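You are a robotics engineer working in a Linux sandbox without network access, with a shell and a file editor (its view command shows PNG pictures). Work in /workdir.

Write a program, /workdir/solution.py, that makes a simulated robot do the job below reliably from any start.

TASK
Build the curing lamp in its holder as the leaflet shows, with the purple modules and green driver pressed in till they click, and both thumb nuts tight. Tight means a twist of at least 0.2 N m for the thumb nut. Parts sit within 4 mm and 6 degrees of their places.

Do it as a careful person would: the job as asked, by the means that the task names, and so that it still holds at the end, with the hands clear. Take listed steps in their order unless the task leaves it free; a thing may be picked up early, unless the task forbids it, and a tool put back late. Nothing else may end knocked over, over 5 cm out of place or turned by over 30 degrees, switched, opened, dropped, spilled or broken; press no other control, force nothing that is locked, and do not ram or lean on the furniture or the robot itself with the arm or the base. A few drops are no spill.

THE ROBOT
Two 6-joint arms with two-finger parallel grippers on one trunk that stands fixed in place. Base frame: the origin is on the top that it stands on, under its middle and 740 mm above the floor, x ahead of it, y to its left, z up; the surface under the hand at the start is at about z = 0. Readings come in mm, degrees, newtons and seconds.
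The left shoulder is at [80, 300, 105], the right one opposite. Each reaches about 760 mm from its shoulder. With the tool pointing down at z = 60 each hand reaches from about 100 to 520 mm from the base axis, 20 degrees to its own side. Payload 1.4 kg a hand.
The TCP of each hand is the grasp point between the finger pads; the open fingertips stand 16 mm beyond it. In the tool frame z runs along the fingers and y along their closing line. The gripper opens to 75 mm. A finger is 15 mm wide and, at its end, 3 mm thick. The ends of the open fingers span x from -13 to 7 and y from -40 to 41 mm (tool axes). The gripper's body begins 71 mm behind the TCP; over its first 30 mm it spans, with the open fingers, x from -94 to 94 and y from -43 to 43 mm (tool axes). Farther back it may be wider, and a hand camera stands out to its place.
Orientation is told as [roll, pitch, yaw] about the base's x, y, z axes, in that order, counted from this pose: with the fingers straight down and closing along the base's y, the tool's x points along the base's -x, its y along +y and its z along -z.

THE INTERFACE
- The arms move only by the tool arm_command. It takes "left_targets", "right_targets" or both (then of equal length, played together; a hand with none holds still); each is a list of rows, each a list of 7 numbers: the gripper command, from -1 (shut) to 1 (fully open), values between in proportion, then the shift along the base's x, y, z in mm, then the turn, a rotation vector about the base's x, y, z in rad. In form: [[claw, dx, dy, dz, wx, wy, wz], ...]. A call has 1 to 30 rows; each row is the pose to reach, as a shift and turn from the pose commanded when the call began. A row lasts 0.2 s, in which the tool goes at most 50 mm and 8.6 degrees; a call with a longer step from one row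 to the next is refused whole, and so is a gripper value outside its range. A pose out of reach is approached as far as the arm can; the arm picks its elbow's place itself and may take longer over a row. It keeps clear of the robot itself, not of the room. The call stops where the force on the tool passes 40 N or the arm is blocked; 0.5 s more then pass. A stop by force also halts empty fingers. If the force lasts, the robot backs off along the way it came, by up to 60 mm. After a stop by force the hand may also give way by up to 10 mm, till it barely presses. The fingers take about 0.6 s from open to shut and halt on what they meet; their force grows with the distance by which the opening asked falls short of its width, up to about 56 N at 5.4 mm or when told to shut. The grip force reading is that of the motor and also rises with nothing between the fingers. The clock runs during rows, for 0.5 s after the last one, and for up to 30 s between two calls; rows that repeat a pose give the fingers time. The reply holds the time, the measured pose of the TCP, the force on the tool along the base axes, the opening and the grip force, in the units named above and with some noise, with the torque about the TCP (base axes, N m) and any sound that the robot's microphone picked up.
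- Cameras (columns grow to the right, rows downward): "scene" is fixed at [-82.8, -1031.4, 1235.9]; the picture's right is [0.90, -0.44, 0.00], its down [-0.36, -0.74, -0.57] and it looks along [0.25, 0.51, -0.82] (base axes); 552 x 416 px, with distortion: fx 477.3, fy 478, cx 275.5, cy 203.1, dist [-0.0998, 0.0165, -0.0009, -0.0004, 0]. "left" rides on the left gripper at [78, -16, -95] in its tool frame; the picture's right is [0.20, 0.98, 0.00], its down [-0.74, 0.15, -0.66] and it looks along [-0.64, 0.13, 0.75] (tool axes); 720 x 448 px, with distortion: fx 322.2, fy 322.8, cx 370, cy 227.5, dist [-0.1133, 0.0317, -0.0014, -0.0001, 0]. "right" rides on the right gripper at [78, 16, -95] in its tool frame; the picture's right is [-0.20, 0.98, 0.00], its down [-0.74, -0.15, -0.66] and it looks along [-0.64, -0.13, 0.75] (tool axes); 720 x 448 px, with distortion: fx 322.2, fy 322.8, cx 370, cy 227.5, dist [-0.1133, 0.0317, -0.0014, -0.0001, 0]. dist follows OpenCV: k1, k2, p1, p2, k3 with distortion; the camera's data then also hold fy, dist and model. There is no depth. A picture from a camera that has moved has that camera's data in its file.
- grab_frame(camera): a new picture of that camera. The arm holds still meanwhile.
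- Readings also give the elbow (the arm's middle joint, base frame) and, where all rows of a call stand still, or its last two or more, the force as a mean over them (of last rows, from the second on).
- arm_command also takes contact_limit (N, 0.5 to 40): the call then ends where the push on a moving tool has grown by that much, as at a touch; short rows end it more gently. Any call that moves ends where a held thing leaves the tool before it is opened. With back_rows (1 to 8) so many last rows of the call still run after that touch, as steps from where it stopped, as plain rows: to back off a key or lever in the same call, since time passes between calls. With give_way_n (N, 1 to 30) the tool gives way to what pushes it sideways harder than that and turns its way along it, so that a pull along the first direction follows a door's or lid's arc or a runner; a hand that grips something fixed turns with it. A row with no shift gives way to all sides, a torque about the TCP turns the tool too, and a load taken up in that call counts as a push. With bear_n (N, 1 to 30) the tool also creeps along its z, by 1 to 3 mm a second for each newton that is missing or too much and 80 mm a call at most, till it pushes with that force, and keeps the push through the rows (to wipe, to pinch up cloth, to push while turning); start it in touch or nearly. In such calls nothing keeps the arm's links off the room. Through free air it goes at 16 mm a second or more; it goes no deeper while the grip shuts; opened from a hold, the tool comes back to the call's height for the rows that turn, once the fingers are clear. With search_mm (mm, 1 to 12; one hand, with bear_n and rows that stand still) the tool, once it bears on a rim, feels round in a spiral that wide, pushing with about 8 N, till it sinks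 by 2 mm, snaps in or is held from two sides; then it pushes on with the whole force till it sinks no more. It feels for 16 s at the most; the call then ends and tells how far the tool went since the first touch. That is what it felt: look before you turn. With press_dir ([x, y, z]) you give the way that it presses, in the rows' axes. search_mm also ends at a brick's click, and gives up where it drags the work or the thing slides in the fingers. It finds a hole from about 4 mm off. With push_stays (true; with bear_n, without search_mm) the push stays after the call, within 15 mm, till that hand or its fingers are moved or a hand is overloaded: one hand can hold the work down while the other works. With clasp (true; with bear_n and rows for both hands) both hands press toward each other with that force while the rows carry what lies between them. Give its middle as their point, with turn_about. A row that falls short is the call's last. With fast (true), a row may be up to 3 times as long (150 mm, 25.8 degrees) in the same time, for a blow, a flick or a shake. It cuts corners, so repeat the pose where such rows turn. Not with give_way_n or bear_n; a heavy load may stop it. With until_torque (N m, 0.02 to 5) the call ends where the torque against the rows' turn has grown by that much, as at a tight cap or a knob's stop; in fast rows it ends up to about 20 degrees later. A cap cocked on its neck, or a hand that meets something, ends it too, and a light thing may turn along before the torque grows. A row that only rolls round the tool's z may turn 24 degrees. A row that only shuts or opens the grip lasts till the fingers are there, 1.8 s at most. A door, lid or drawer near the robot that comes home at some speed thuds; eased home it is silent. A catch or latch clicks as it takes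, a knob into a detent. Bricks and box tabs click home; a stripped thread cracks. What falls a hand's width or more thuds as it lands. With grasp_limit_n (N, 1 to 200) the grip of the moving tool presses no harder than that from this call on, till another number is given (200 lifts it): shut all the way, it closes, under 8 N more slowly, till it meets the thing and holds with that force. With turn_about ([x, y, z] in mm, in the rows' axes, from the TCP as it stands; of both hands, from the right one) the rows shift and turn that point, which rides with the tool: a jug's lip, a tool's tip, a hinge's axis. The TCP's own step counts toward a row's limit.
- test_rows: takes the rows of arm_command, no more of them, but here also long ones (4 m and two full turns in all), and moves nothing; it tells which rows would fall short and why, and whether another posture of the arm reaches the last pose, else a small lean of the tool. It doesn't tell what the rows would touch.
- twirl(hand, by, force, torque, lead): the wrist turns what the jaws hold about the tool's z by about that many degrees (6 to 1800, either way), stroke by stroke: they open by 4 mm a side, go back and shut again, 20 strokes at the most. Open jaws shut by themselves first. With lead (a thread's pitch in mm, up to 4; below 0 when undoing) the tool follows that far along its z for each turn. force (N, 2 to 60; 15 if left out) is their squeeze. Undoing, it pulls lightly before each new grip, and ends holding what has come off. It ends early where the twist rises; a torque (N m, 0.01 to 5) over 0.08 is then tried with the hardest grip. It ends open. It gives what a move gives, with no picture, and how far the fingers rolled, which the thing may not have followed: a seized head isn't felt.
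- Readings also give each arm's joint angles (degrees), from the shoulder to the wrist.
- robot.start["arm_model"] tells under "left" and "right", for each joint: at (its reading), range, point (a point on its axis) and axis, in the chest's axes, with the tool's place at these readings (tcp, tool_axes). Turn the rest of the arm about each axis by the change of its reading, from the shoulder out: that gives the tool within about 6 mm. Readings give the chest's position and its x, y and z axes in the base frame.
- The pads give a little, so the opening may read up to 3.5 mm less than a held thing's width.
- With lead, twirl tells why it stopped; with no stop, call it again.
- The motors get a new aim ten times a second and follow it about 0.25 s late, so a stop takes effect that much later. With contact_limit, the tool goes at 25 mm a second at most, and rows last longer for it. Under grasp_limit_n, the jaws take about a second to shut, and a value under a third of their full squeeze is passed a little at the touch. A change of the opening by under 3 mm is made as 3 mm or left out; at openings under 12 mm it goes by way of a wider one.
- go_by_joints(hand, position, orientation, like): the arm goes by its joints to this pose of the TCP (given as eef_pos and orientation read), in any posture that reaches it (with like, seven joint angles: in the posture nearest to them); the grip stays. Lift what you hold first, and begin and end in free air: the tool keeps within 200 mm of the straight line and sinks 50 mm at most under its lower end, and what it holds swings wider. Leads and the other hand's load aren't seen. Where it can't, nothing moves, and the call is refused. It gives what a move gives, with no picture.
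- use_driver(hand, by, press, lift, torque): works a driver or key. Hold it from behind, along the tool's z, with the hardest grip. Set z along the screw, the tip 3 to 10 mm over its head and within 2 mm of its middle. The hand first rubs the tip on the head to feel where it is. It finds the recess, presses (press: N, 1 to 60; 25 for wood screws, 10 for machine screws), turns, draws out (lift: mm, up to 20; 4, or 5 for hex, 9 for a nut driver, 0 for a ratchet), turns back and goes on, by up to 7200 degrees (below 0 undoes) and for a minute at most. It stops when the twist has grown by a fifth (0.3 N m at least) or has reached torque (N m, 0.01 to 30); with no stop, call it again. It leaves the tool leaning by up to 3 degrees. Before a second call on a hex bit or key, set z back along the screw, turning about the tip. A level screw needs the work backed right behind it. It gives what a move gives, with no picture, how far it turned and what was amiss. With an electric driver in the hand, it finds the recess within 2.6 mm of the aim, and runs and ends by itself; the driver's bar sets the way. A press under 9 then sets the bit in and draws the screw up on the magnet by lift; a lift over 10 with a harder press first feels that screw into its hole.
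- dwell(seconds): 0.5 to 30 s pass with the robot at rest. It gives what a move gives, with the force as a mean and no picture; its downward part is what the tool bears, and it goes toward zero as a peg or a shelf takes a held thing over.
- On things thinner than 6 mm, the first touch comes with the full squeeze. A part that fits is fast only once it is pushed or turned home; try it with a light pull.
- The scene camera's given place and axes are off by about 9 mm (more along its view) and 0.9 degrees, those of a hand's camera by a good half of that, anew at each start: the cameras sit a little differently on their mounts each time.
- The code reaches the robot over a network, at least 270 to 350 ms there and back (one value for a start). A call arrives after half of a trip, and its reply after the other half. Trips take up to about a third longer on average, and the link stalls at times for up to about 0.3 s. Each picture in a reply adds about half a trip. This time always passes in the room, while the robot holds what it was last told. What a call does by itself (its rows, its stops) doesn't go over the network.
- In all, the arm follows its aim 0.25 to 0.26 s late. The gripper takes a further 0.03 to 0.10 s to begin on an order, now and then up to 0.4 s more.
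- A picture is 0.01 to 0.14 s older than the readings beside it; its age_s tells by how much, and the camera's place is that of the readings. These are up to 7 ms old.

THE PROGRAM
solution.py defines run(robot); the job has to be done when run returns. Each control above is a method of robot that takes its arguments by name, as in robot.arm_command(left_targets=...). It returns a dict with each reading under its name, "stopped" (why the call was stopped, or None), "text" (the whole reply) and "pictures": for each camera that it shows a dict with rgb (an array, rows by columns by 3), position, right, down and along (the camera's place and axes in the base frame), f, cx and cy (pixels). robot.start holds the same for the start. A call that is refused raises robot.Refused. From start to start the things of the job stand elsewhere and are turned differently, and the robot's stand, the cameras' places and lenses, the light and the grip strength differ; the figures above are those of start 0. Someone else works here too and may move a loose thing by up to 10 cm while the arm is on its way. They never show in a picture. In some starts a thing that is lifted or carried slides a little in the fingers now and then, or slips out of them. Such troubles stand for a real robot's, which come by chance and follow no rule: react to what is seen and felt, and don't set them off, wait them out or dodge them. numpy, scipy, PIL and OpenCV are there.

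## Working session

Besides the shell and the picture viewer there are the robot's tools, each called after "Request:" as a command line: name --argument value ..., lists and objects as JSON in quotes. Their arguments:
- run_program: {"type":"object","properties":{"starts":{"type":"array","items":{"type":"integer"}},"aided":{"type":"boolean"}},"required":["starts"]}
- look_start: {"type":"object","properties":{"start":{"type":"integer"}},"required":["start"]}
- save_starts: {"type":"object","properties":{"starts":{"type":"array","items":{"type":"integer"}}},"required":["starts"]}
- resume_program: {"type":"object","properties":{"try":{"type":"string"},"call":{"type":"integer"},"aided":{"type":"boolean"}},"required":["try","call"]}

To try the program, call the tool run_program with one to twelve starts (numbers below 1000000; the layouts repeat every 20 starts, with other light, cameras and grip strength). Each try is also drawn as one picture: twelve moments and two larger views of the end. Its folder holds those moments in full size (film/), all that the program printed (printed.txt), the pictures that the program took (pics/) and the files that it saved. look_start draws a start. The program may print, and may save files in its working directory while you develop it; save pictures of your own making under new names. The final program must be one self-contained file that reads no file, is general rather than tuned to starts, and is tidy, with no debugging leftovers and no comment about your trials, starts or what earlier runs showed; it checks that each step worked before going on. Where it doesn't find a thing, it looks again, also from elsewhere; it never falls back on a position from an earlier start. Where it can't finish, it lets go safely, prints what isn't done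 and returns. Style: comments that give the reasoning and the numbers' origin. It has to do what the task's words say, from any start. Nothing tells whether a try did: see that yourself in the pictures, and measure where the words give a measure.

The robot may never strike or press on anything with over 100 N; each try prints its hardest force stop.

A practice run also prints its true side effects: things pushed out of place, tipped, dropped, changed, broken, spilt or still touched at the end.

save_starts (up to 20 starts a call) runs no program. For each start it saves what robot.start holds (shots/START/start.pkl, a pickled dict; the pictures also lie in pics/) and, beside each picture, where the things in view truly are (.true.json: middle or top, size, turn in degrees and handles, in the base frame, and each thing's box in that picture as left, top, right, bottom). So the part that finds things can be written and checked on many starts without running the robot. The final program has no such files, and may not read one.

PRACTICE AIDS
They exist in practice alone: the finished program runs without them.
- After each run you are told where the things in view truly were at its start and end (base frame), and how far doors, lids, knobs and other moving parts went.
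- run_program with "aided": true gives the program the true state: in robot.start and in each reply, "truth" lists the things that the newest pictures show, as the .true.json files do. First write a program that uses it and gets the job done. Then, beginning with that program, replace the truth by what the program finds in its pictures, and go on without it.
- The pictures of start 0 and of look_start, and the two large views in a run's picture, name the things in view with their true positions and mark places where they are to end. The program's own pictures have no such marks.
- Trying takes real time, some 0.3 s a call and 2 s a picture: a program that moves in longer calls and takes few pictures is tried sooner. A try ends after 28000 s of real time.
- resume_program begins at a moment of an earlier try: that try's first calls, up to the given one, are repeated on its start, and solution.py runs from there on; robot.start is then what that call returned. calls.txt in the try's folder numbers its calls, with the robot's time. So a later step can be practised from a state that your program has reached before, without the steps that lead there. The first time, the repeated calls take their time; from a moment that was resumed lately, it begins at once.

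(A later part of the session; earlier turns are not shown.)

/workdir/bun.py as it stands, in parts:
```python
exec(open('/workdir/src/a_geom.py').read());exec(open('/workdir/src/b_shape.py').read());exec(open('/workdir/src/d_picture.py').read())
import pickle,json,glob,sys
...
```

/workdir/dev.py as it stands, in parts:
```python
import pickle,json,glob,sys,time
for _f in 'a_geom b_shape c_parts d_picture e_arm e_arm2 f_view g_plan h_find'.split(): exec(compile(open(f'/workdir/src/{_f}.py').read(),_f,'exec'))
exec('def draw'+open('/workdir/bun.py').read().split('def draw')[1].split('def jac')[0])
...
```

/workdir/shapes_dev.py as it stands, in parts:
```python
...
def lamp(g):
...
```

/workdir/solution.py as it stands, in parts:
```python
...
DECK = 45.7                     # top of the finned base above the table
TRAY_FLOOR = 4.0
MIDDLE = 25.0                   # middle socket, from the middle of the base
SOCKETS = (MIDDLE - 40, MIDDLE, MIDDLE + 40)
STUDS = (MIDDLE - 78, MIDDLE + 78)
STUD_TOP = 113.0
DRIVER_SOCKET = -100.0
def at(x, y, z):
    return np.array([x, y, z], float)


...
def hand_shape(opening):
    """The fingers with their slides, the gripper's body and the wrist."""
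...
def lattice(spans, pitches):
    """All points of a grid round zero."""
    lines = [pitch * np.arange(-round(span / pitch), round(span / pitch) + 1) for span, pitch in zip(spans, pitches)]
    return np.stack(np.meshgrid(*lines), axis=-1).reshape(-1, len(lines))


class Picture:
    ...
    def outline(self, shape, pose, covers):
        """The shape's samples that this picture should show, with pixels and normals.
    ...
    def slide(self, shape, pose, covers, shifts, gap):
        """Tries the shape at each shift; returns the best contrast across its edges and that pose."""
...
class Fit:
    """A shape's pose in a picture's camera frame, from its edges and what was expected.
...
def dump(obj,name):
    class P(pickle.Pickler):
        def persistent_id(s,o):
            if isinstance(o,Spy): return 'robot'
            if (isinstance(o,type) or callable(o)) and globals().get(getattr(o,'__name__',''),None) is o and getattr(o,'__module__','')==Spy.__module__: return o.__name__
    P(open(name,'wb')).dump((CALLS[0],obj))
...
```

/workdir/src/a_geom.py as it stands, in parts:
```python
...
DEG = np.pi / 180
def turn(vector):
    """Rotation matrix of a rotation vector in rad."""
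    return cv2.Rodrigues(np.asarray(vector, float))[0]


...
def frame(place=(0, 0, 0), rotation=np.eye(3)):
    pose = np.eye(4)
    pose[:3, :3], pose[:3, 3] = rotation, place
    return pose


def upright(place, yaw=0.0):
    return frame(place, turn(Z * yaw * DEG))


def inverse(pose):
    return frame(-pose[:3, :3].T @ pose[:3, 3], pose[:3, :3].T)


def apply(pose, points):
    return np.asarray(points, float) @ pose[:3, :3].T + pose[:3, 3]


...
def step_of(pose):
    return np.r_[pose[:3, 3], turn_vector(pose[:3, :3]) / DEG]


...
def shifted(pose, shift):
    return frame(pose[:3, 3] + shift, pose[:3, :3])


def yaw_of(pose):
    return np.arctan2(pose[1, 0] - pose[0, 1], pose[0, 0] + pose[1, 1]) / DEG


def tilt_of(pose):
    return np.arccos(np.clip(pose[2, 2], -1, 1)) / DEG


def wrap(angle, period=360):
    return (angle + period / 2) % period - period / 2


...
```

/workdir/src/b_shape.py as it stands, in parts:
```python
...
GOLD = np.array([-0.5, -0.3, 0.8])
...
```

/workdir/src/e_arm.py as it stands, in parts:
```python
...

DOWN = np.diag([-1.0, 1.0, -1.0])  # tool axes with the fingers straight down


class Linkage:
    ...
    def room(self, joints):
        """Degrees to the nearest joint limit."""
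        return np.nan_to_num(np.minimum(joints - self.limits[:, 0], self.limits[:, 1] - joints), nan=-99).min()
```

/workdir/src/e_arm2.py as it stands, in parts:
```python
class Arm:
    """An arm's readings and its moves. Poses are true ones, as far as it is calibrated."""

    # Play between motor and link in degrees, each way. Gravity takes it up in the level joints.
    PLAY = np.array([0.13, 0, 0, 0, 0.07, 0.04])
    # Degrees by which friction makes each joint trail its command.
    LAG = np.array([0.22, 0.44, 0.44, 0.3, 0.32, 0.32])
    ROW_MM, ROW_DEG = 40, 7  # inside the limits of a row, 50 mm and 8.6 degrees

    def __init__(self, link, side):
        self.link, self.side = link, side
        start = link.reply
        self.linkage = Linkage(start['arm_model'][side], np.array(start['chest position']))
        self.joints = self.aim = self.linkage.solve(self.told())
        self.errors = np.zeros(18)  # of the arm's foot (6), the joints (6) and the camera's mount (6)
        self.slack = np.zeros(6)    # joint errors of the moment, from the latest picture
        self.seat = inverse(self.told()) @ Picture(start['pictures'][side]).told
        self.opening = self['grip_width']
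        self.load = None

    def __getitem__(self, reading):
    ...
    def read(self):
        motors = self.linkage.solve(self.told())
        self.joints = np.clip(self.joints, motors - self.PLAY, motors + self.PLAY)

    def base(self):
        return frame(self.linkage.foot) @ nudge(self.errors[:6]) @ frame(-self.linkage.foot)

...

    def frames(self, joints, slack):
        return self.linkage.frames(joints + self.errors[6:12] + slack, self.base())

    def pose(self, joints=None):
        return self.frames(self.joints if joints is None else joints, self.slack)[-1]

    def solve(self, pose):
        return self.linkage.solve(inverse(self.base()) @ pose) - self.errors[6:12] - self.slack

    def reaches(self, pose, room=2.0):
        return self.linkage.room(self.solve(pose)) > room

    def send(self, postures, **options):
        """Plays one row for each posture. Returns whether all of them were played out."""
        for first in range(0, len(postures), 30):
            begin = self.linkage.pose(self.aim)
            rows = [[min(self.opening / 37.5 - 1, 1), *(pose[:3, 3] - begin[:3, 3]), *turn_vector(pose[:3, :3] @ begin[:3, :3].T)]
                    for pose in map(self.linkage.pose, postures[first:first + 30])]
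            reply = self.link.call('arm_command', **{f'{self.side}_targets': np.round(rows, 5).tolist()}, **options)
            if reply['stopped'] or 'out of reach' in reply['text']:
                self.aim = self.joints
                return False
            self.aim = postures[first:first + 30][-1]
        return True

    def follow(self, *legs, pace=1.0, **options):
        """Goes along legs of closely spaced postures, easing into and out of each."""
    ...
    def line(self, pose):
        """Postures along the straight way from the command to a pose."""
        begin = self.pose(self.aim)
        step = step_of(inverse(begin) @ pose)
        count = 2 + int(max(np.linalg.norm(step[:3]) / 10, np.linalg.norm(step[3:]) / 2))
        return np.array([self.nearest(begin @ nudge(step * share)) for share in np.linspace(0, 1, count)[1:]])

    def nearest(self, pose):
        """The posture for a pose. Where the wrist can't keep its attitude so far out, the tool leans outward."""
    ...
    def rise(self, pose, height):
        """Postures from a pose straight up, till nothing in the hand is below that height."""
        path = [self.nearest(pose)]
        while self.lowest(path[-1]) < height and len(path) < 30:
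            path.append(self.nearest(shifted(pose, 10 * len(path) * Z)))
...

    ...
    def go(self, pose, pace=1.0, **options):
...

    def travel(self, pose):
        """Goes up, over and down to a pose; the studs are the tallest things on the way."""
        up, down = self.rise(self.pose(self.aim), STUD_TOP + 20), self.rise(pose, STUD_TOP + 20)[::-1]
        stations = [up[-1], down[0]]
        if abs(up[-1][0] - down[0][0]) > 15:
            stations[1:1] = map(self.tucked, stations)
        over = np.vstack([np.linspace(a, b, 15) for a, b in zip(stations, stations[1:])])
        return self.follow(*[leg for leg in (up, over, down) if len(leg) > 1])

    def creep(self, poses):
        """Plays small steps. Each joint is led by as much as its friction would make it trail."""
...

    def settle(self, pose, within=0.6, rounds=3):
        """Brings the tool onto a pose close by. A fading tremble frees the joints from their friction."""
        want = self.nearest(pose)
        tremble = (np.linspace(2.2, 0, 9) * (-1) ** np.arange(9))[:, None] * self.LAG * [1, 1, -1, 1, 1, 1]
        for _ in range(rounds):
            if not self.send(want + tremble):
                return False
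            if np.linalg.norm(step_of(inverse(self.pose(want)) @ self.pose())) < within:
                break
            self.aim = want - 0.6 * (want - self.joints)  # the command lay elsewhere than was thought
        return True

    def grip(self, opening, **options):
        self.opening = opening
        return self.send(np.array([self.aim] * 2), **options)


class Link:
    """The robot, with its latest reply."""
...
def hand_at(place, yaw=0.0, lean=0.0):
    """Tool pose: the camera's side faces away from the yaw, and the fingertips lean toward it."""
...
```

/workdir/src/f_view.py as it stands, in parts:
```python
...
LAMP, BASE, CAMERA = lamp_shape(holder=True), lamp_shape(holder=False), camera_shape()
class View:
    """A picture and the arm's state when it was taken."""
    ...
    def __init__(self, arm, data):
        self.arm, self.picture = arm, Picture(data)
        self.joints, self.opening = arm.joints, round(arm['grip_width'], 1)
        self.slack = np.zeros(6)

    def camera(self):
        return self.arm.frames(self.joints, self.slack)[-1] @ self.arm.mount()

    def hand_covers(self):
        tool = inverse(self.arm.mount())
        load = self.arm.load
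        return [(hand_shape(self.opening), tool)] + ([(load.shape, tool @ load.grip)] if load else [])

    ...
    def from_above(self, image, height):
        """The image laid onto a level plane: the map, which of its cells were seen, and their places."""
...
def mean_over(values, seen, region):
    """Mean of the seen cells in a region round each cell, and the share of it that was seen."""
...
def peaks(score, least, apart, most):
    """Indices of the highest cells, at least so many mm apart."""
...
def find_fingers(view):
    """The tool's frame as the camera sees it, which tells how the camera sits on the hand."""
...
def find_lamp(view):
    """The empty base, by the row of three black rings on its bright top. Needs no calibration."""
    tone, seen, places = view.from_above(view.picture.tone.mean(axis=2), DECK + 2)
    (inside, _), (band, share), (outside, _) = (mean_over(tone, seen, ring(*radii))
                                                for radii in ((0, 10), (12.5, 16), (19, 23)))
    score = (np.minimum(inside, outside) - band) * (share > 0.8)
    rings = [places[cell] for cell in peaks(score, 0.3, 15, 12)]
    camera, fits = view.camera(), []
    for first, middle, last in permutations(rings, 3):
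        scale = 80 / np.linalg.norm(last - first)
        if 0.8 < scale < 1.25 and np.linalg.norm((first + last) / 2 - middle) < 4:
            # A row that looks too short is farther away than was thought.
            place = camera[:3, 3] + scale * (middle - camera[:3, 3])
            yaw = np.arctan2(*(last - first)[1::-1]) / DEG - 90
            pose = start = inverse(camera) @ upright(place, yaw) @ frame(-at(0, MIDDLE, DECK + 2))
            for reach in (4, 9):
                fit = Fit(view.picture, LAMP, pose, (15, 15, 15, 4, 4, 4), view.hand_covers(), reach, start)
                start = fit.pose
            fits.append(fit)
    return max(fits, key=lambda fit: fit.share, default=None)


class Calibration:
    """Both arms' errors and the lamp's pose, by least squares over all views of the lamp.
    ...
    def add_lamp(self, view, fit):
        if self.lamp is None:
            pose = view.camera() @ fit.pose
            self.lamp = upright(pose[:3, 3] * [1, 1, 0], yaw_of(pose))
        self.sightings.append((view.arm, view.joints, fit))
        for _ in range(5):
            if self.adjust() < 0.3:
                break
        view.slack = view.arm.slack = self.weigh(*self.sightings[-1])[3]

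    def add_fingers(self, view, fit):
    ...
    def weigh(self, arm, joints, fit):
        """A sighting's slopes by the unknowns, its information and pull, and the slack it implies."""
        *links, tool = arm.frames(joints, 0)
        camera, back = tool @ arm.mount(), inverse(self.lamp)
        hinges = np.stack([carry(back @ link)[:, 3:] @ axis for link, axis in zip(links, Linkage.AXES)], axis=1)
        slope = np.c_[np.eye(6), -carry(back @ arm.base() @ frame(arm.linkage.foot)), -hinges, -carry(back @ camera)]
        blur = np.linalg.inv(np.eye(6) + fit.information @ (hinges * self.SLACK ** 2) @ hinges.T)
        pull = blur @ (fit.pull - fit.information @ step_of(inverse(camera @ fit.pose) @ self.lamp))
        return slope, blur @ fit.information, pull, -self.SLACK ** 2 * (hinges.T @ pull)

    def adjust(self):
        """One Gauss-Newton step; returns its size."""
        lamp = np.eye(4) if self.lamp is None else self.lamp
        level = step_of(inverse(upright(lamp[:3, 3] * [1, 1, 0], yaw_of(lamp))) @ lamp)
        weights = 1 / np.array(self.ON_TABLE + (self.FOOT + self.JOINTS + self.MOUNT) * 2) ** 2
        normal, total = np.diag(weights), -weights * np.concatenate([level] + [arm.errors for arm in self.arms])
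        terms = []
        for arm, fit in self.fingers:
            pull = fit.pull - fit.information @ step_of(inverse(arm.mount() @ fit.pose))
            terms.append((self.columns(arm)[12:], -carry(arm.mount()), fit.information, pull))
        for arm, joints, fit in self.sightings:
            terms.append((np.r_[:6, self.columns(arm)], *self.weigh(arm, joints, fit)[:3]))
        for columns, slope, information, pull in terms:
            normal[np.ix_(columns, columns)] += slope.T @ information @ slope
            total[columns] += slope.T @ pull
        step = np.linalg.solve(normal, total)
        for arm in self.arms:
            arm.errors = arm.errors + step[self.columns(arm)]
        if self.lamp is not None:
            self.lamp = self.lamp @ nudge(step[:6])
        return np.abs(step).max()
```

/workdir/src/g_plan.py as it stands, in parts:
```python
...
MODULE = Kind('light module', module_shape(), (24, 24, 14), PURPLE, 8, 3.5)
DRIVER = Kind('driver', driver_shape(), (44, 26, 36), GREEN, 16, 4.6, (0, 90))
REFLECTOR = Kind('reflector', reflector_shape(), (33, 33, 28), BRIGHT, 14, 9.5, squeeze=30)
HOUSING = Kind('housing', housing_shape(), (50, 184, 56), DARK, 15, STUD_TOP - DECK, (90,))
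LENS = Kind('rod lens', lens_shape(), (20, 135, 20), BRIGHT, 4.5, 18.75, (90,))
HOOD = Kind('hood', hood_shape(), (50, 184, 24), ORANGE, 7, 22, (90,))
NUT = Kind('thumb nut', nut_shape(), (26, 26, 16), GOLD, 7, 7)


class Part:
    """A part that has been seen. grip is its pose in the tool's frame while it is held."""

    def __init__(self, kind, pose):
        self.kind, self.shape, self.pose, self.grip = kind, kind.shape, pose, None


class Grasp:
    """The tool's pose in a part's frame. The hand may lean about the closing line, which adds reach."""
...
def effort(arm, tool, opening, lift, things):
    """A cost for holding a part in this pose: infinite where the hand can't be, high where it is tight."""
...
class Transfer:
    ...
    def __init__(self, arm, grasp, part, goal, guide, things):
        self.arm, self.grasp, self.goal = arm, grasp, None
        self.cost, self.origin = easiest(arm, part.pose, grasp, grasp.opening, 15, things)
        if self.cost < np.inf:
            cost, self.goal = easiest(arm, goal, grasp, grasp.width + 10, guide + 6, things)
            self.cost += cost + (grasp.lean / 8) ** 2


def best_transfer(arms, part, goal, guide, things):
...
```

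```bash
cd /workdir && cp -r src src_v1 && python - <<'E'
def sub(f,a,b,n=1):
    s=open(f).read();assert s.count(a)>=1,(f,a);open(f,'w').write(s.replace(a,b) if n==0 else s.replace(a,b,n))
# --- assembly
s=open('src/b_shape.py').read().rstrip('\n')
s+='''


class Assembly:
    """Several shapes that act as one. members lists (shape, pose)."""

    def __init__(self, *members):
        self.members = list(members)

    def seen_from(self, eye):
        found = []
        for member in self.members:
            shape, pose = member
            place, tangent, out, colour = shape.seen_from(apply(inverse(pose), eye))
            place = apply(pose, place)
            keep = ~Assembly(*(other for other in self.members if other is not member)).blocks(eye, place, margin=0.3)
            found.append([a[keep] for a in (place, tangent @ pose[:3, :3].T, out @ pose[:3, :3].T, colour)])
        return [np.concatenate(field) for field in zip(*found)]

    def blocks(self, eye, points, margin=0.0):
        hidden = np.zeros(len(points), bool)
        for shape, pose in self.members:
            back = inverse(pose)
            hidden |= shape.blocks(apply(back, eye), apply(back, points), margin=margin)
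        return hidden

    @property
    def points(self):
        return np.concatenate([apply(pose, shape.points) for shape, pose in self.members])

    def distance(self, points):
        return np.min([shape.distance(apply(inverse(pose), points)) for shape, pose in self.members], axis=0)


'''
open('src/b_shape.py','w').write(s)
# --- drop the slack
f='src/e_arm2.py'
sub(f,"        self.slack = np.zeros(6)    # joint errors of the moment, from the latest picture\n","")
sub(f,"""    def frames(self, joints, slack):
        return self.linkage.frames(joints + self.errors[6:12] + slack, self.base())""","""    def frames(self, joints):
        return self.linkage.frames(joints + self.errors[6:12], self.base())""")
sub(f,"self.frames(self.joints if joints is None else joints, self.slack)[-1]","self.frames(self.joints if joints is None else joints)[-1]")
sub(f," - self.errors[6:12] - self.slack"," - self.errors[6:12]")
sub(f,"""    def reaches(self, pose, room=2.0):
        return self.linkage.room(self.solve(pose)) > room

""","")
sub(f,"""    ROW_MM, ROW_DEG""","""    # A fading tremble frees the joints from their friction.
    TREMBLE = (np.linspace(2.2, 0, 9) * (-1) ** np.arange(9))[:, None] * LAG * [1, 1, -1, 1, 1, 1]
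    ROW_MM, ROW_DEG""")
sub(f,"        self.load = None\n","        self.load, self.astray, self.parked = None, False, False\n")
sub(f,"""                self.aim = self.joints
                return False""","""                self.aim, self.astray = self.joints, True
                return False""")
sub(f,"""        up, down = self.rise(self.pose(self.aim), STUD_TOP + 20), self.rise(pose, STUD_TOP + 20)[::-1]
""","""        if self.astray:  # a stop leaves the command unknown, so let the joints come to it in free air
            if self.follow(self.rise(self.pose(self.aim), CLEAR)) and self.send(self.aim + self.TREMBLE):
                self.aim, self.astray = self.joints, False
        self.parked = False
        up, down = self.rise(self.pose(self.aim), CLEAR), self.rise(pose, CLEAR)[::-1]
""")
sub(f,'''"""Goes up, over and down to a pose; the studs are the tallest things on the way."""''','''"""Goes up, over and down to a pose."""''')
sub(f,'''        """Brings the tool onto a pose close by. A fading tremble frees the joints from their friction."""
        want = self.nearest(pose)
        tremble = (np.linspace(2.2, 0, 9) * (-1) ** np.arange(9))[:, None] * self.LAG * [1, 1, -1, 1, 1, 1]
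''','''        """Brings the tool onto a pose close by."""
        want = self.nearest(pose)
''')
sub(f,"want + tremble","want + self.TREMBLE")
sub(f,'''    def grip(self''','''    def vantage(self, azimuth, radius, height, lean, toward=None):
        """A tool pose in polar terms round the swivel. The camera looks outward, or toward a place."""
        place = self.linkage.foot * [1, 1, 0] + turn(Z * azimuth * DEG) @ at(radius, 0, height)
        aside = 0 if toward is None else np.clip(wrap(bearing(toward - place) - azimuth), -105, 105)
        return hand_at(place, azimuth + aside, lean)

    def park(self):
        if not self.parked:
            self.parked = self.travel(self.vantage(55 * np.sign(self.linkage.foot[1]), 235, 215, 15))

    def grip(self''')
sub('src/e_arm.py',"fingers straight down\n","fingers straight down\nCLEAR = STUD_TOP + 22              # height that clears everything on the table, a nut on its stud too\n")
sub('src/a_geom.py','def tilt_of','''def bearing(vector):
    return np.arctan2(vector[1], vector[0]) / DEG


def tilt_of''')
f='src/f_view.py'
sub(f,"        self.slack = np.zeros(6)\n","        self.held = [(arm.load.shape, arm.load.grip)] if arm.load else []\n")
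sub(f,"self.arm.frames(self.joints, self.slack)[-1] @","self.arm.pose(self.joints) @")
sub(f,"""        load = self.arm.load
        return [(hand_shape(self.opening), tool)] + ([(load.shape, tool @ load.grip)] if load else [])""","""        return [(hand_shape(self.opening), tool)] + [(shape, tool @ grip) for shape, grip in self.held]""")
sub(f,"        view.slack = view.arm.slack = self.weigh(*self.sightings[-1])[3]\n","")
sub(f,"arm.frames(joints, 0)","arm.frames(joints)")
sub(f,"its information and pull, and the slack it implies.","its information and its pull.")
sub(f,", pull, -self.SLACK ** 2 * (hinges.T @ pull)",", pull")
sub(f,"*self.weigh(arm, joints, fit)[:3]","*self.weigh(arm, joints, fit)")
sub(f,"np.arctan2(*(last - first)[1::-1]) / DEG - 90","bearing(last - first) - 90")
f='src/g_plan.py'
sub(f,'''class Part:
    """A part that has been seen. grip is its pose in the tool's frame while it is held."""

    def __init__(self, kind, pose):
        self.kind, self.shape, self.pose, self.grip = kind, kind.shape, pose, None
''','''# The leaflet's steps: the kind of part and its seat, along the base and up.
STEPS = ([(MODULE, y, DECK) for y in SOCKETS] + [(DRIVER, DRIVER_SOCKET, DECK)]
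         + [(REFLECTOR, y, 50.5) for y in SOCKETS]
         + [(HOUSING, MIDDLE, DECK), (LENS, MIDDLE, 82), (HOOD, MIDDLE, 83)]
         + [(NUT, y, STUD_TOP - 0.5) for y in STUDS])


class Thing:
    def __init__(self, shape, pose):
        self.shape, self.pose = shape, pose


class Part(Thing):
    """A part, and from how far it was seen. grip is its pose in the tool's frame while it is held."""

    def __init__(self, kind, pose, seen_from=0.0):
        super().__init__(kind.shape, pose)
        self.kind, self.seen_from, self.grip = kind, seen_from, None
''')
sub(f,"(26, 26, 16), GOLD, 7, 7)","(26, 26, 16), GOLD, 7, 2)")
sub(f,"self.arm, self.grasp, self.goal = arm, grasp, None","self.arm, self.grasp, self.part, self.goal = arm, grasp, part, None")
E
cat > src/h_find.py <<'E'
# ---------------------------------------------------------------------------
# Finding the parts
# ---------------------------------------------------------------------------


def rim_distance(kind, yaw):
    """For a patch of map round a part, each cell's distance outside its outline."""
    cells = int((np.linalg.norm(kind.size[:2]) / 2 + 8) / View.PITCH)
    x, y = np.meshgrid(*[View.PITCH * np.arange(-cells, cells + 1)] * 2)
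    if kind.round:
        return np.hypot(x, y) - kind.size[0] / 2
    return (np.abs(np.stack([x, y], axis=-1) @ turn(Z * yaw * DEG)[:2, :2]) - kind.size[:2] / 2).max(axis=-1)


def suggest(view, kind):
    """Poses at which the picture has a patch of the part's colour and outline."""
    top = TRAY_FLOOR + kind.size[2]
    tone, seen, places = view.from_above(view.picture.tone @ kind.colour.astype(np.float32), top)
    yaws, scores = range(0, 1 if kind.round else 180, 12), []
    for yaw in yaws:
        outside = rim_distance(kind, yaw)
        depth = 2.5 if kind is REFLECTOR else 10  # only a reflector's rim is sure to be bright
        core, share = mean_over(tone, seen, (outside <= 0) & (outside > -depth))
        band, _ = mean_over(tone, seen, (outside > 2) & (outside < 8))
        scores.append((band - core) * (share > 0.7))
    best = np.argmax(scores, axis=0)
    foot = TRAY_FLOOR + (8 if kind is LENS else 0)  # the lens lies in its cradle
    return [upright(places[cell] * [1, 1, 0] + foot * Z, yaws[best[cell]])
            for cell in peaks(np.max(scores, axis=0), 0.1, 15, 8 if kind.round else 3)]


def refine(picture, kind, start, spread, covers, slack):
    """Fits a part's edges from a close start. slack: how far a long one may be off lengthwise."""
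    fit = Fit(picture, kind.shape, start, spread, covers, 6)
    if kind.size[1] > 100:  # the long edges have outvoted the ends so far
        along = lattice((0, slack, 0), (1, 0.4, 1)) @ fit.pose[:3, :3].T
        fit = Fit(picture, kind.shape, picture.slide(kind.shape, fit.pose, covers, along, 1.5)[1], spread, covers, 3)
    return fit


def fit_standing(view, kind, pose, things, span, twist=0):
    """Fits a part that stands upright within span mm and twist degrees of a pose."""
    camera, covers = view.camera(), view.covers(things)
    shifts = lattice((span, span, 0), (1, 1, 1)) @ camera[:3, :3]
    tries = [view.picture.slide(kind.shape, inverse(camera) @ pose @ upright(0 * Z, yaw), covers, shifts, 2)
             for yaw in ([0] if kind.round else range(-twist, twist + 1, 3))]
    spread = (6, 6, 5, 1, 1, 0.01 if kind.round else 5)
    return refine(view.picture, kind, max(tries, key=lambda tried: tried[0])[1], spread, covers, 14)


def fit_held(view, part):
    """Fits the part in the hand. Between flat pads it can slide along them and swing about their closing line."""
    tool, covers = inverse(view.arm.mount()), view.hand_covers()[:1]
    shifts, tries = lattice((8, 0, 8), (1, 1, 1)) @ tool[:3, :3].T, []
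    for swing in range(-12, 13, 4):
        swung = tool @ frame(8 * Z, turn(Y * swing * DEG)) @ frame(-8 * Z) @ part.grip
        contrast, pose = view.picture.slide(part.shape, swung, covers, shifts, 2)
        moved = np.linalg.norm(pose[:3, 3] - swung[:3, 3])
        tries.append((contrast - 0.01 * moved - 0.01 * abs(swing), pose))
    across = np.abs(part.grip[1, :3])
    spread = np.r_[2.5 - 2 * across, 0.7 + 2 * across] * [1, 1, 1, 1, 1, 0.01 if part.kind.round else 1]
    return refine(view.picture, part.kind, max(tries, key=lambda tried: tried[0])[1], spread, covers, 8)


def level(pose):
    return upright(pose[:3, 3], yaw_of(pose))


def find_parts(view, kind, lamp):
    """The parts of a kind that stand on the trays or the table."""
    camera, parts = view.camera(), []
    for pose in suggest(view, kind):
        if pose[0, 3] > 490:  # beyond reach, where the leaflet shows drawings of the parts
            continue
        fit = fit_standing(view, kind, pose, [lamp], 6, 6)
        found = camera @ fit.pose
        note('find', kind.name, fit.share, fit.count, found, np.linalg.norm(fit.pose[:3, 3]))  #DBG
        if fit.share > 0.6 and fit.count > 30 and abs(found[2, 3] - pose[2, 3]) < 10:
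            parts.append(Part(kind, level(found), np.linalg.norm(fit.pose[:3, 3])))
    return parts


E
cat > src/i_job.py <<'E'
# ---------------------------------------------------------------------------
# Bringing a held part home
# ---------------------------------------------------------------------------


class Trouble(Exception):
    """The job can't go on."""


class Fitting:
    """A held part on its way to a seat. The arm is a spring of about 0.8 N a mm, so pushes are set by depth."""

    def __init__(self, arm, anchor, goal):
        self.arm, self.anchor, self.kind = arm, anchor, arm.load.kind
        self.seat = inverse(anchor.pose) @ goal

    def tool(self, height, x=0.0, y=0.0):
        return self.anchor.pose @ frame((x, y, height)) @ self.seat @ inverse(self.arm.load.grip)

    def offset(self):
        """Of the part from its seat, in the anchor's axes."""
        return (inverse(self.anchor.pose) @ self.arm.pose() @ self.arm.load.grip - self.seat)[:3, 3]

    def height(self):
        return self.offset()[2]

    def circle(self, height, radius):
        """Rubs the part round on what holds it up, outward and back to the middle."""
        step = np.arange(28)
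        radii = radius * np.minimum((step + 5) / 28, (27 - step) / 4)
        self.arm.creep([self.tool(height, r * np.cos(0.8 * i), r * np.sin(0.8 * i)) for i, r in zip(step, radii)])
        say('circle', radius, self.offset())  #DBG

    def caught(self):
        """Whether something holds the part from the sides. A free one follows 6 of the 10 mm, a held one 2."""
        height, ends = self.height() - 4, []
        for y in (5, -5, 0):
            self.arm.go(self.tool(height, 0, y), 0.3)
            ends.append(self.offset()[1])
        say('caught', ends[0] - ends[1], self.offset())  #DBG
        return ends[0] - ends[1] < 3.5

    def lower(self, rest):
        """Eases the part down to the height at which it comes to rest, and searches where it is held up."""
        radii = [3, 5.5]
        if self.kind is LENS:  # its ends have little room, so it is worked to and fro on the way in
            self.arm.creep([self.tool(self.kind.guide + 0.5 - 0.4 * i, 0, 3 * np.sin(i * np.pi / 4) * min(1, (19 - i) / 4))
                            for i in range(20)])
        while self.arm.holds():
            height = self.height()
            aim = max(height - (9 if height > self.kind.guide - 2 else 14), -4)
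            self.arm.creep([self.tool(h) for h in np.r_[np.linspace(height - 1, aim, 7), aim]])
            say('lower', round(aim, 1), self.offset(), self.arm['contact_force'])  #DBG
            if self.height() > max(aim + 3.5, rest):
                if not radii:
                    break
                self.circle(self.height() - 6, radii.pop(0))
            if self.height() <= rest:
                return True
        return False

    def click(self):
        """Presses till the catch snaps, which takes about 15 N."""
        heard = False
        for depth in range(18, 43, 6):
            self.arm.go(self.tool(-depth), 0.2)
            heard = 'snap' in self.arm.link.reply['text']
            say('press', depth, heard, self.offset(), self.arm['contact_force'])  #DBG
            if heard or self.arm.astray or self.arm['contact_force'][2] > 28:
                break
        self.arm.go(self.tool(-3), 0.5)
        return heard

    def start_thread(self):
        """Sets a nut onto the chamfer of its stud, and turns it on under a light push."""
        self.arm.creep([self.tool(h) for h in np.r_[np.linspace(3, -5, 8), -5]])
        say('on stud', self.offset(), self.arm['contact_force'])  #DBG
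        for radius in (0, 3.5, 5.5):
            if radius:
                self.circle(self.height() - 5, radius)
            if self.caught():
                height, path = self.height() - 4, []
                for angle in range(0, 200, 5):
                    joints = self.arm.solve(self.anchor.pose @ frame(height * Z) @ self.seat @ upright(0 * Z, -angle)
                                            @ inverse(self.arm.load.grip))
                    if self.arm.linkage.room(joints) < 2:
                        break
                    path.append(joints)
                if path:
                    self.arm.follow(path, pace=2, fast=True)
                say('started', 5 * len(path), self.offset(), self.arm['moment'])  #DBG
                return True
        return False

    def insert(self):
        """Returns whether the part has gone in, and whether it is home."""
        if self.kind is NUT:
            return (self.start_thread(),) * 2
        if self.kind in (MODULE, DRIVER):
            inside = self.lower(2.6)
            if inside or self.arm.holds() and self.height() < self.kind.guide + 0.5 and self.caught():
                return True, self.click()
            return False, False
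        return (self.lower(2.5),) * 2


# ---------------------------------------------------------------------------
# The job
# ---------------------------------------------------------------------------


class Job:
    def __init__(self, robot):
        self.link = Link(robot)
        self.calibration = Calibration(self.link.arms)
        self.arms = []    # those that are calibrated
        self.lamp = None  # the base with all that is mounted on it
        self.loose = []
        self.steps = list(STEPS)

    def look(self, arm):
        return View(arm, self.link.robot.grab_frame(camera=arm.side)['pictures'][arm.side])

    def travel(self, arm, pose):
        for other in self.link.arms:
            if other is not arm:
                other.park()
        return arm.travel(pose)

    def look_from(self, arm, *vantage):
        self.travel(arm, arm.vantage(*vantage))
        return self.look(arm)

    # ----- Getting to know the robot and the table -----

    def calibrate(self, arm):
        """Finds the lamp with this arm's camera and views it from all round. Returns the views."""
        calibration, views = self.calibration, []
        vantages = [(azimuth, 180) for azimuth in (0, 40, -40, 70, -70)]
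        if calibration.lamp is not None:
            way = calibration.lamp[:3, 3] - arm.linkage.foot
            vantages = [(bearing(way) + aside, np.clip(np.linalg.norm(way) - 220, 180, 380)) for aside in (0, 15, -15)]
        for azimuth, radius in vantages:
            views.append(self.look_from(arm, azimuth, radius, 190, 10 + (radius - 180) / 15))
            fit = find_lamp(views[-1])
            say('first', arm.side, fit and (round(fit.share, 2), fit.count))  #DBG
            if fit and fit.share > 0.7:
                calibration.add_lamp(views[-1], fit)
                break
        else:
            return []
        # Near and far and to both sides, so that every joint's error shows. x stays short of the leaflet.
        for aside, radius, lean in ((-45, 200, 10), (-30, 440, 20), (30, 440, 20), (45, 200, 10)):
            azimuth = np.clip(bearing(calibration.lamp[:3, 3] - arm.linkage.foot) + aside, -70, 70)
            view = self.look_from(arm, azimuth, min(radius, 320 / np.cos(azimuth * DEG)), 165, lean, calibration.lamp[:3, 3])
            views.append(view)
            fit = find_lamp(view)
            if not fit or fit.share < 0.7:
                fit = Fit(view.picture, LAMP, inverse(view.camera()) @ calibration.lamp, (9, 9, 9, 2, 2, 2), view.hand_covers(), 14)
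            say('cal', round(fit.share, 2), fit.count, step_of(inverse(calibration.lamp) @ view.camera() @ fit.pose))  #DBG
            if fit.share > 0.7 and fit.count > 80:
                calibration.add_lamp(view, fit)
        self.arms.append(arm)
        return views

    def prepare(self):
        right, left = self.link.arms
        for arm in (right, left):
            view = View(arm, self.link.robot.start['pictures'][arm.side])
            self.calibration.add_fingers(view, find_fingers(view))
        views = []
        for arm in (right, left, right):  # an arm that didn't find the lamp may learn of it from the other
            if arm not in self.arms:
                views += self.calibrate(arm)
        if not self.arms:
            raise Trouble('the lamp base was not found')
        self.lamp = Thing(Assembly((BASE, np.eye(4))), self.calibration.lamp)
        for view in views:
            self.notice(view)

    def notice(self, view, kinds=None):
        """Enters the parts that a view shows; of two sightings of one part the nearer holds."""
        for kind in kinds or {step[0] for step in self.steps}:
            for new in find_parts(view, kind, self.lamp):
                same = [old for old in self.loose if old.kind is kind
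                        and np.linalg.norm((old.pose - new.pose)[:2, 3]) < max(kind.size[1] * 0.9, 0.08 * new.seen_from)]
                if all(new.seen_from < old.seen_from for old in same):
                    self.loose = [old for old in self.loose if old not in same] + [new]

    def known(self, kind):
        return [part for part in self.loose if part.kind is kind]

    def survey(self, kind):
        """Looks over the table till a part of this kind turns up."""
        for radius, height, lean in ((180, 190, 10), (300, 180, 15)):
            for arm in sorted(self.arms, key=lambda arm: arm.parked):
                for azimuth in (-70, -35, 0, 35, 70):
                    self.notice(self.look_from(arm, azimuth, radius, height, lean))
                    if self.known(kind):
                        return
        raise Trouble(f'no {kind.name} was found')

    def track_lamp(self, view, extra=()):
        """The base has a millimetre of play in its holder, and the calibration errs by as much."""
        fit = Fit(view.picture, self.lamp.shape, inverse(view.camera()) @ self.lamp.pose,
                  (1, 1, 0.7, 0.15, 0.15, 0.4), view.covers(extra), 4)
        say('lamp', round(fit.share, 2), fit.count, step_of(inverse(self.lamp.pose) @ view.camera() @ fit.pose))  #DBG
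        if fit.count > 20:
            self.lamp.pose = view.camera() @ fit.pose

    def things(self, but):
        return [self.lamp] + [part for part in self.loose if part is not but]

    # ----- Moving a part -----

    def plan(self, kind, goal):
        if not self.known(kind):
            self.survey(kind)
        ways = [best_transfer(self.arms, part, goal, kind.guide, self.things(part)) for part in self.known(kind)]
        return min(ways, key=lambda way: way.cost)

    def refit(self, view, part, span, twist):
        fit = fit_standing(view, part.kind, part.pose, [self.lamp], span, twist)
        say('refit', span, round(fit.share, 2), fit.count, step_of(inverse(part.pose) @ view.camera() @ fit.pose), (view.camera() @ fit.pose)[2, 3].round(1))  #DBG
        if fit.share > 0.55:
            part.pose, part.seen_from = level(view.camera() @ fit.pose), 0
        return fit.share > 0.55

    def pick(self, way):
        """Looks at the part from above and from close by, and takes it. Returns whether it is in the hand."""
        arm, part, kind = way.arm, way.part, way.part.kind
        part.pose = way.origin

        def tool(height):
            return shifted(part.pose @ way.grasp.pose, height * Z)

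        free = kind.size[2] - kind.tip  # the fingertips are over the part from this height on
        arm.opening = way.grasp.opening
        self.travel(arm, tool(free + 35) @ frame(X * kind.size[1] / 4))  # drawn back, to have both ends in view
        view = self.look(arm)
        mark('hover')  #DBG
        there = self.refit(view, part, 15, 6)
        if there:
            self.notice(view)
            if effort(arm, tool(0), arm.opening, 15, self.things(part)) == np.inf:
                return False
            arm.follow(arm.line(tool(free + 12)), arm.line(tool(10))[-1:])
            arm.creep([tool(height) for height in (7, 4, 4)])
            view = self.look(arm)
            mark('near')  #DBG
            there = self.refit(view, part, 3, 0)
        if there:
            arm.creep([tool(height) for height in (2, 0, 0)])
            if np.linalg.norm(step_of(inverse(tool(0)) @ arm.pose())) > 1.5:
                arm.settle(tool(0), 1)
            say('at grasp', step_of(inverse(tool(0)) @ arm.pose()))  #DBG
            arm.grip(0, grasp_limit_n=kind.squeeze)
            say('grip', arm['grip_width'], arm['grip_force'])  #DBG
            there = abs(arm['grip_width'] - way.grasp.width + 1) < 3
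        self.loose.remove(part)
        if not there:
            arm.grip(way.grasp.opening)
            self.notice(view, [kind])
            return False
        part.grip = inverse(arm.pose()) @ part.pose
        part.grip[1, 3] = 0  # the fingers have centred it
        arm.load, arm.width = part, arm['grip_width']
        self.check_grip(self.look(arm))
        mark('held')  #DBG
        return True

    def check_grip(self, view):
        part = view.arm.load
        fit = fit_held(view, part)
        grip = view.arm.mount() @ fit.pose
        say('in hand', round(fit.share, 2), fit.count, step_of(grip @ inverse(part.grip)), 'tip', apply(inverse(grip), 16 * Z)[2].round(1))  #DBG
        if fit.share > 0.45:
            part.grip = grip
            view.held = [(part.shape, grip)]

    def release(self, way):
        arm, part = way.arm, way.part
        part.pose, arm.load = arm.pose() @ part.grip, None
        arm.grip(min(way.grasp.width + 10, 75))
        arm.go(shifted(arm.pose(), (part.kind.size[2] + 20) * Z))

    def deliver(self, way):
        """Takes the held part to its seat and lets go of it. Returns whether it is home."""
        arm, part = way.arm, way.part
        fitting = Fitting(arm, self.lamp, way.goal)
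        for _ in range(4):
            self.travel(arm, fitting.tool(part.kind.guide + 8))
            if not arm.holds():
                break
            view = self.look(arm)
            mark('over')  #DBG
            self.check_grip(view)
            self.track_lamp(view)
            arm.settle(fitting.tool(part.kind.guide + 2.5))
            say('settled', fitting.offset())  #DBG
            inside, home = fitting.insert()
            if inside:
                self.release(way)
                if not home:
                    self.loose.append(part)
                return home
        if arm.holds():
            raise Trouble(f'the {part.kind.name} does not go in')
        say('LOST')  #DBG
        arm.load = None
        return False

    def seated(self, arm, part, seat):
        view = self.look(arm)
        mark('after')  #DBG
        self.track_lamp(view, [part])
        expected = inverse(view.camera()) @ self.lamp.pose @ seat
        fit = Fit(view.picture, part.shape, expected, (2, 2, 2, 2, 2, 0.01 if part.kind.round else 2), view.covers([self.lamp]), 6)
        say('seated', round(fit.share, 2), fit.count, step_of(inverse(expected) @ fit.pose), true_near(self.lamp.pose @ seat, part.kind))  #DBG
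        return True

    def mount(self, kind, seat):
        for _ in range(8):
            way = self.plan(kind, self.lamp.pose @ seat)
            say('==', kind.name, way.arm.side, 'lean', way.grasp.lean, 'cost', round(way.cost, 1), way.part.pose[:3, 3], 'known', len(self.loose), stamp())  #DBG
            if way.cost == np.inf:
                raise Trouble(f'the {kind.name} is out of reach')
            if self.pick(way) and self.deliver(way) and self.seated(way.arm, way.part, seat):
                return
        raise Trouble(f'the {kind.name} could not be mounted')

    # ----- The nuts -----

    def stroke(self, arm, pose, grasp):
        """The postures of the widest clockwise turn that the arm can give a nut."""
        tools = [pose @ upright(0 * Z, yaw) @ grasp.pose for yaw in range(0, 360, 5)]
        postures = sorted((arm.solve(tool) for tool in tools if effort(arm, tool, 36, 8, []) < np.inf), key=lambda joints: joints[5])
        gaps = np.flatnonzero(np.diff([joints[5] for joints in postures]) > 8) + 1
        return max(np.split(np.array(postures), gaps), key=len)

    def tighten(self, seat):
        """Runs a nut down in strokes of the wrist, and pulls it tight."""
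        pose = self.lamp.pose @ shifted(seat, -6 * Z)  # where it ends; the pads are long enough for all the way
        arm, grasp = max(((arm, Grasp(NUT, 0, lean)) for arm in self.arms for lean in (0, 6, 12, 18)),
                         key=lambda choice: len(self.stroke(choice[0], pose, choice[1])) - 1.5 * choice[1].lean)
        path = self.stroke(arm, pose, grasp)
        say('stroke', arm.side, grasp.lean, 5 * len(path), stamp())  #DBG
        if len(path) < 12:
            raise Trouble('a thumb nut is out of reach')
        arm.opening = 38
        self.travel(arm, shifted(arm.pose(path[0]), 25 * Z))
        arm.go(arm.pose(path[0]), 0.3)
        idle = []
        for _ in range(3000 // (5 * len(path))):  # 6 mm of a 1 mm thread take 2200 degrees
            arm.grip(0, grasp_limit_n=35)
            if abs(arm['grip_width'] - 25) > 3:
                raise Trouble('a thumb nut came off its stud')
            arm.follow(path, pace=3, fast=True)
            twist = arm['moment'][2]
            say('turned', twist, arm['contact_force'], arm['grip_width'], true_near(pose, NUT, self, arm))  #DBG
            arm.grip(36)
            arm.follow(path[::-1], pace=3, fast=True)
            if len(idle) > 2 and twist > np.median(idle) + 0.08 and self.pull_tight(arm, path, np.median(idle)):
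                arm.go(shifted(arm.pose(), 30 * Z))
                return
            idle.append(twist)
        raise Trouble('a thumb nut does not get tight')

    def pull_tight(self, arm, path, idle):
        """Turns on in small steps with the full grip till the twist is half as much again as is asked."""
        arm.grip(0, grasp_limit_n=200)
        twist = 0.0
        for joints in path[1:11]:
            arm.send(np.array([joints] * 2))
            twist = max(twist, arm['moment'][2] - idle)
            say('tight', round(twist, 2), arm['moment'][2], true_near(arm.pose(), NUT, self, arm))  #DBG
            if twist > 0.32:
                break
        arm.grip(36)
        arm.follow(path[:1])
        return twist > 0.26

    def build(self):
        if self.lamp is None:  #DBG
            self.prepare()  #DBG
        #FINAL self.prepare()
        while self.steps:
            save(self)  #DBG
            kind, y, z = self.steps[0]
            seat = frame((0, y, z))
            self.mount(kind, seat)
            if kind is NUT:
                self.tighten(seat)
                seat = shifted(seat, -5.5 * Z)
            self.lamp.shape.members.append((kind.shape, seat))
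            self.steps.pop(0)

    def withdraw(self):
        for arm in self.link.arms:
            if arm.load is None:
                arm.park()


def run(robot):
    robot = Spy(robot)  #DBG
    job = Job(robot)
    job = restore(job, robot)  #DBG
    try:
        job.build()
    except Trouble as trouble:
        print(f'Not done, as {trouble}:', ', '.join(step[0].name for step in job.steps))
    finally:  #DBG
        finish(job)  #DBG
    job.withdraw()
E
python - <<'E'
def sub(f,a,b,n=1):
    s=open(f).read();assert s.count(a)>=1,(f,a);open(f,'w').write(s.replace(a,b) if n==0 else s.replace(a,b,n))
f='/workdir/src/e_arm2.py'
sub(f,"    def grip(self",'''    def holds(self):
        return self.load is not None and self['grip_width'] > self.width - 4

    def grip(self''')
sub(f,"        self.load, self.astray, self.parked = None, False, False\n","        self.load, self.width = None, 0.0  # the part in the hand, and the opening at which it was taken\n        self.astray = self.parked = False\n")
E
cat > src/xlib.py <<'E'
import pickle,io,os,time
np.set_printoptions(precision=1,suppress=True,linewidth=200)
LOG=[];CALLS=[0];SPY=[None];OUT=[]
KIND={'light module':MODULE,'reflector':REFLECTOR,'thumb nut':NUT,'driver block':DRIVER,'lamp housing':HOUSING,'glare hood':HOOD,'rod lens':LENS}
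class Spy:
    def __init__(s,robot): s.r=robot;s.start=robot.start;s.Refused=robot.Refused;s.truth=robot.start.get('truth');SPY[0]=s;s.clock=0;s.job=None;LOG.append(('start',robot.start))
    def __getattr__(s,n):
        def f(**k):
            t=time.time();r=getattr(s.r,n)(**k);CALLS[0]+=1;s.clock=r.get('clock',s.clock)
            if r.get('truth'): s.truth=r['truth']
            LOG.append(('call',CALLS[0],n,k,{a:b for a,b in r.items() if a!='pictures'},time.time()-t))
            extra=[l for l in r['text'].split('\n') if not l.startswith(('left','right','clock','chest'))]
            if extra and n!='grab_frame' and extra!=['heard: snap']: say('!!',CALLS[0],'|'.join(extra)[:200])
            if n=='grab_frame':
                j=s.job;a=j.link.arms[k['camera']=='left']
                LOG.append(['pic',a.side,'',dict(call=CALLS[0],reply={q:b for q,b in j.link.reply.items() if q!='pictures'},joints=a.joints.copy(),errors=a.errors.copy(),lamp=None if j.lamp is None else j.lamp.pose,done=len(STEPS)-len(j.steps),load=None if a.load is None else (a.load.kind.name,a.load.grip),loose=[(p.kind.name,p.pose) for p in j.loose]),r['pictures'][a.side],r.get('truth')])
            return r
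        return f
def say(*a):
    with open('say.txt','a') as f: print(*[np.round(x,2) if isinstance(x,float) else np.array(x) if isinstance(x,list) and x and isinstance(x[0],float) else x for x in a],file=f)
def note(*a): LOG.append(('note',CALLS[0])+a)
def mark(tag): [l for l in LOG if l[0]=='pic'][-1][2]=tag
def stamp(): return f'call {CALLS[0]} t {SPY[0].clock} cpu {time.process_time():.0f}'
def true_near(pose,kind,job=None,arm=None):
    if SPY[0].truth is None: return ''
    if job: job.look(arm)
    c=[k for k in SPY[0].truth if KIND.get(k['name']) is kind]
    if not c: return 'unseen'
    k=min(c,key=lambda k:np.linalg.norm(np.array(k['centre'][:2])-pose[:2,3]));return 'TRUE',k['centre'],k['yaw'],k['tilt'],k['foot_top_z'][0]
SHARED={n:globals()[n] for n in 'MODULE DRIVER REFLECTOR HOUSING LENS HOOD NUT BASE LAMP CAMERA'.split()}
SHARED.update({n+'.shape':k.shape for n,k in list(SHARED.items())[:7]})
def save(job):
    class P(pickle.Pickler):
        def persistent_id(s,o):
            if isinstance(o,Spy): return 'robot'
            if isinstance(o,type) and globals().get(o.__name__) is o and o.__module__==Spy.__module__: return o.__name__
            for n,v in SHARED.items():
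                if v is o: return n
    with open(f's{CALLS[0]}.pkl','wb') as f: P(f).dump((CALLS[0],job))
def restore(job,robot):
    if RESUME:
        class U(pickle.Unpickler):
            def persistent_load(s,p): return robot if p=='robot' else SHARED.get(p) or globals()[p]
        CALLS[0],job=U(open(RESUME,'rb')).load()
    robot.job=job;return job
def finish(job):
    LOG.append(('end',[a.errors for a in job.link.arms],job.calibration.lamp))
    pickle.dump(LOG,open('log.pkl','wb'));print('left',len(job.steps),stamp())
E
cat > mk.py <<'E'
#!/usr/bin/env python
"""mk.py [final | resume-file]"""
import sys,re,py_compile
arg=sys.argv[1] if len(sys.argv)>1 else ''
R=lambda n:open(f'/workdir/src/{n}.py').read().strip('\n')+'\n\n\n'
head=''.join(map(R,'a_geom b_shape c_parts d_picture e_arm e_arm2 f_view g_plan h_find'.split()));job=R('i_job')
if arg=='final':
    s=''.join(l.replace('#FINAL ','') for l in (head+job).splitlines(True) if not l.rstrip().endswith('#DBG'))
else:
    if arg: job=job.replace('    job = Job(robot)\n','    job = None\n')
    s=head+f'RESUME={arg!r}\n'+R('xlib')+job
open('/workdir/solution.py','w').write(s.rstrip('\n')+'\n');py_compile.compile('/workdir/solution.py',doraise=True)
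E
chmod +x mk.py; ./mk.py; python -m pyflakes solution.py 2>&1 | head
```

```text
python3.13: No module named pyflakes
```

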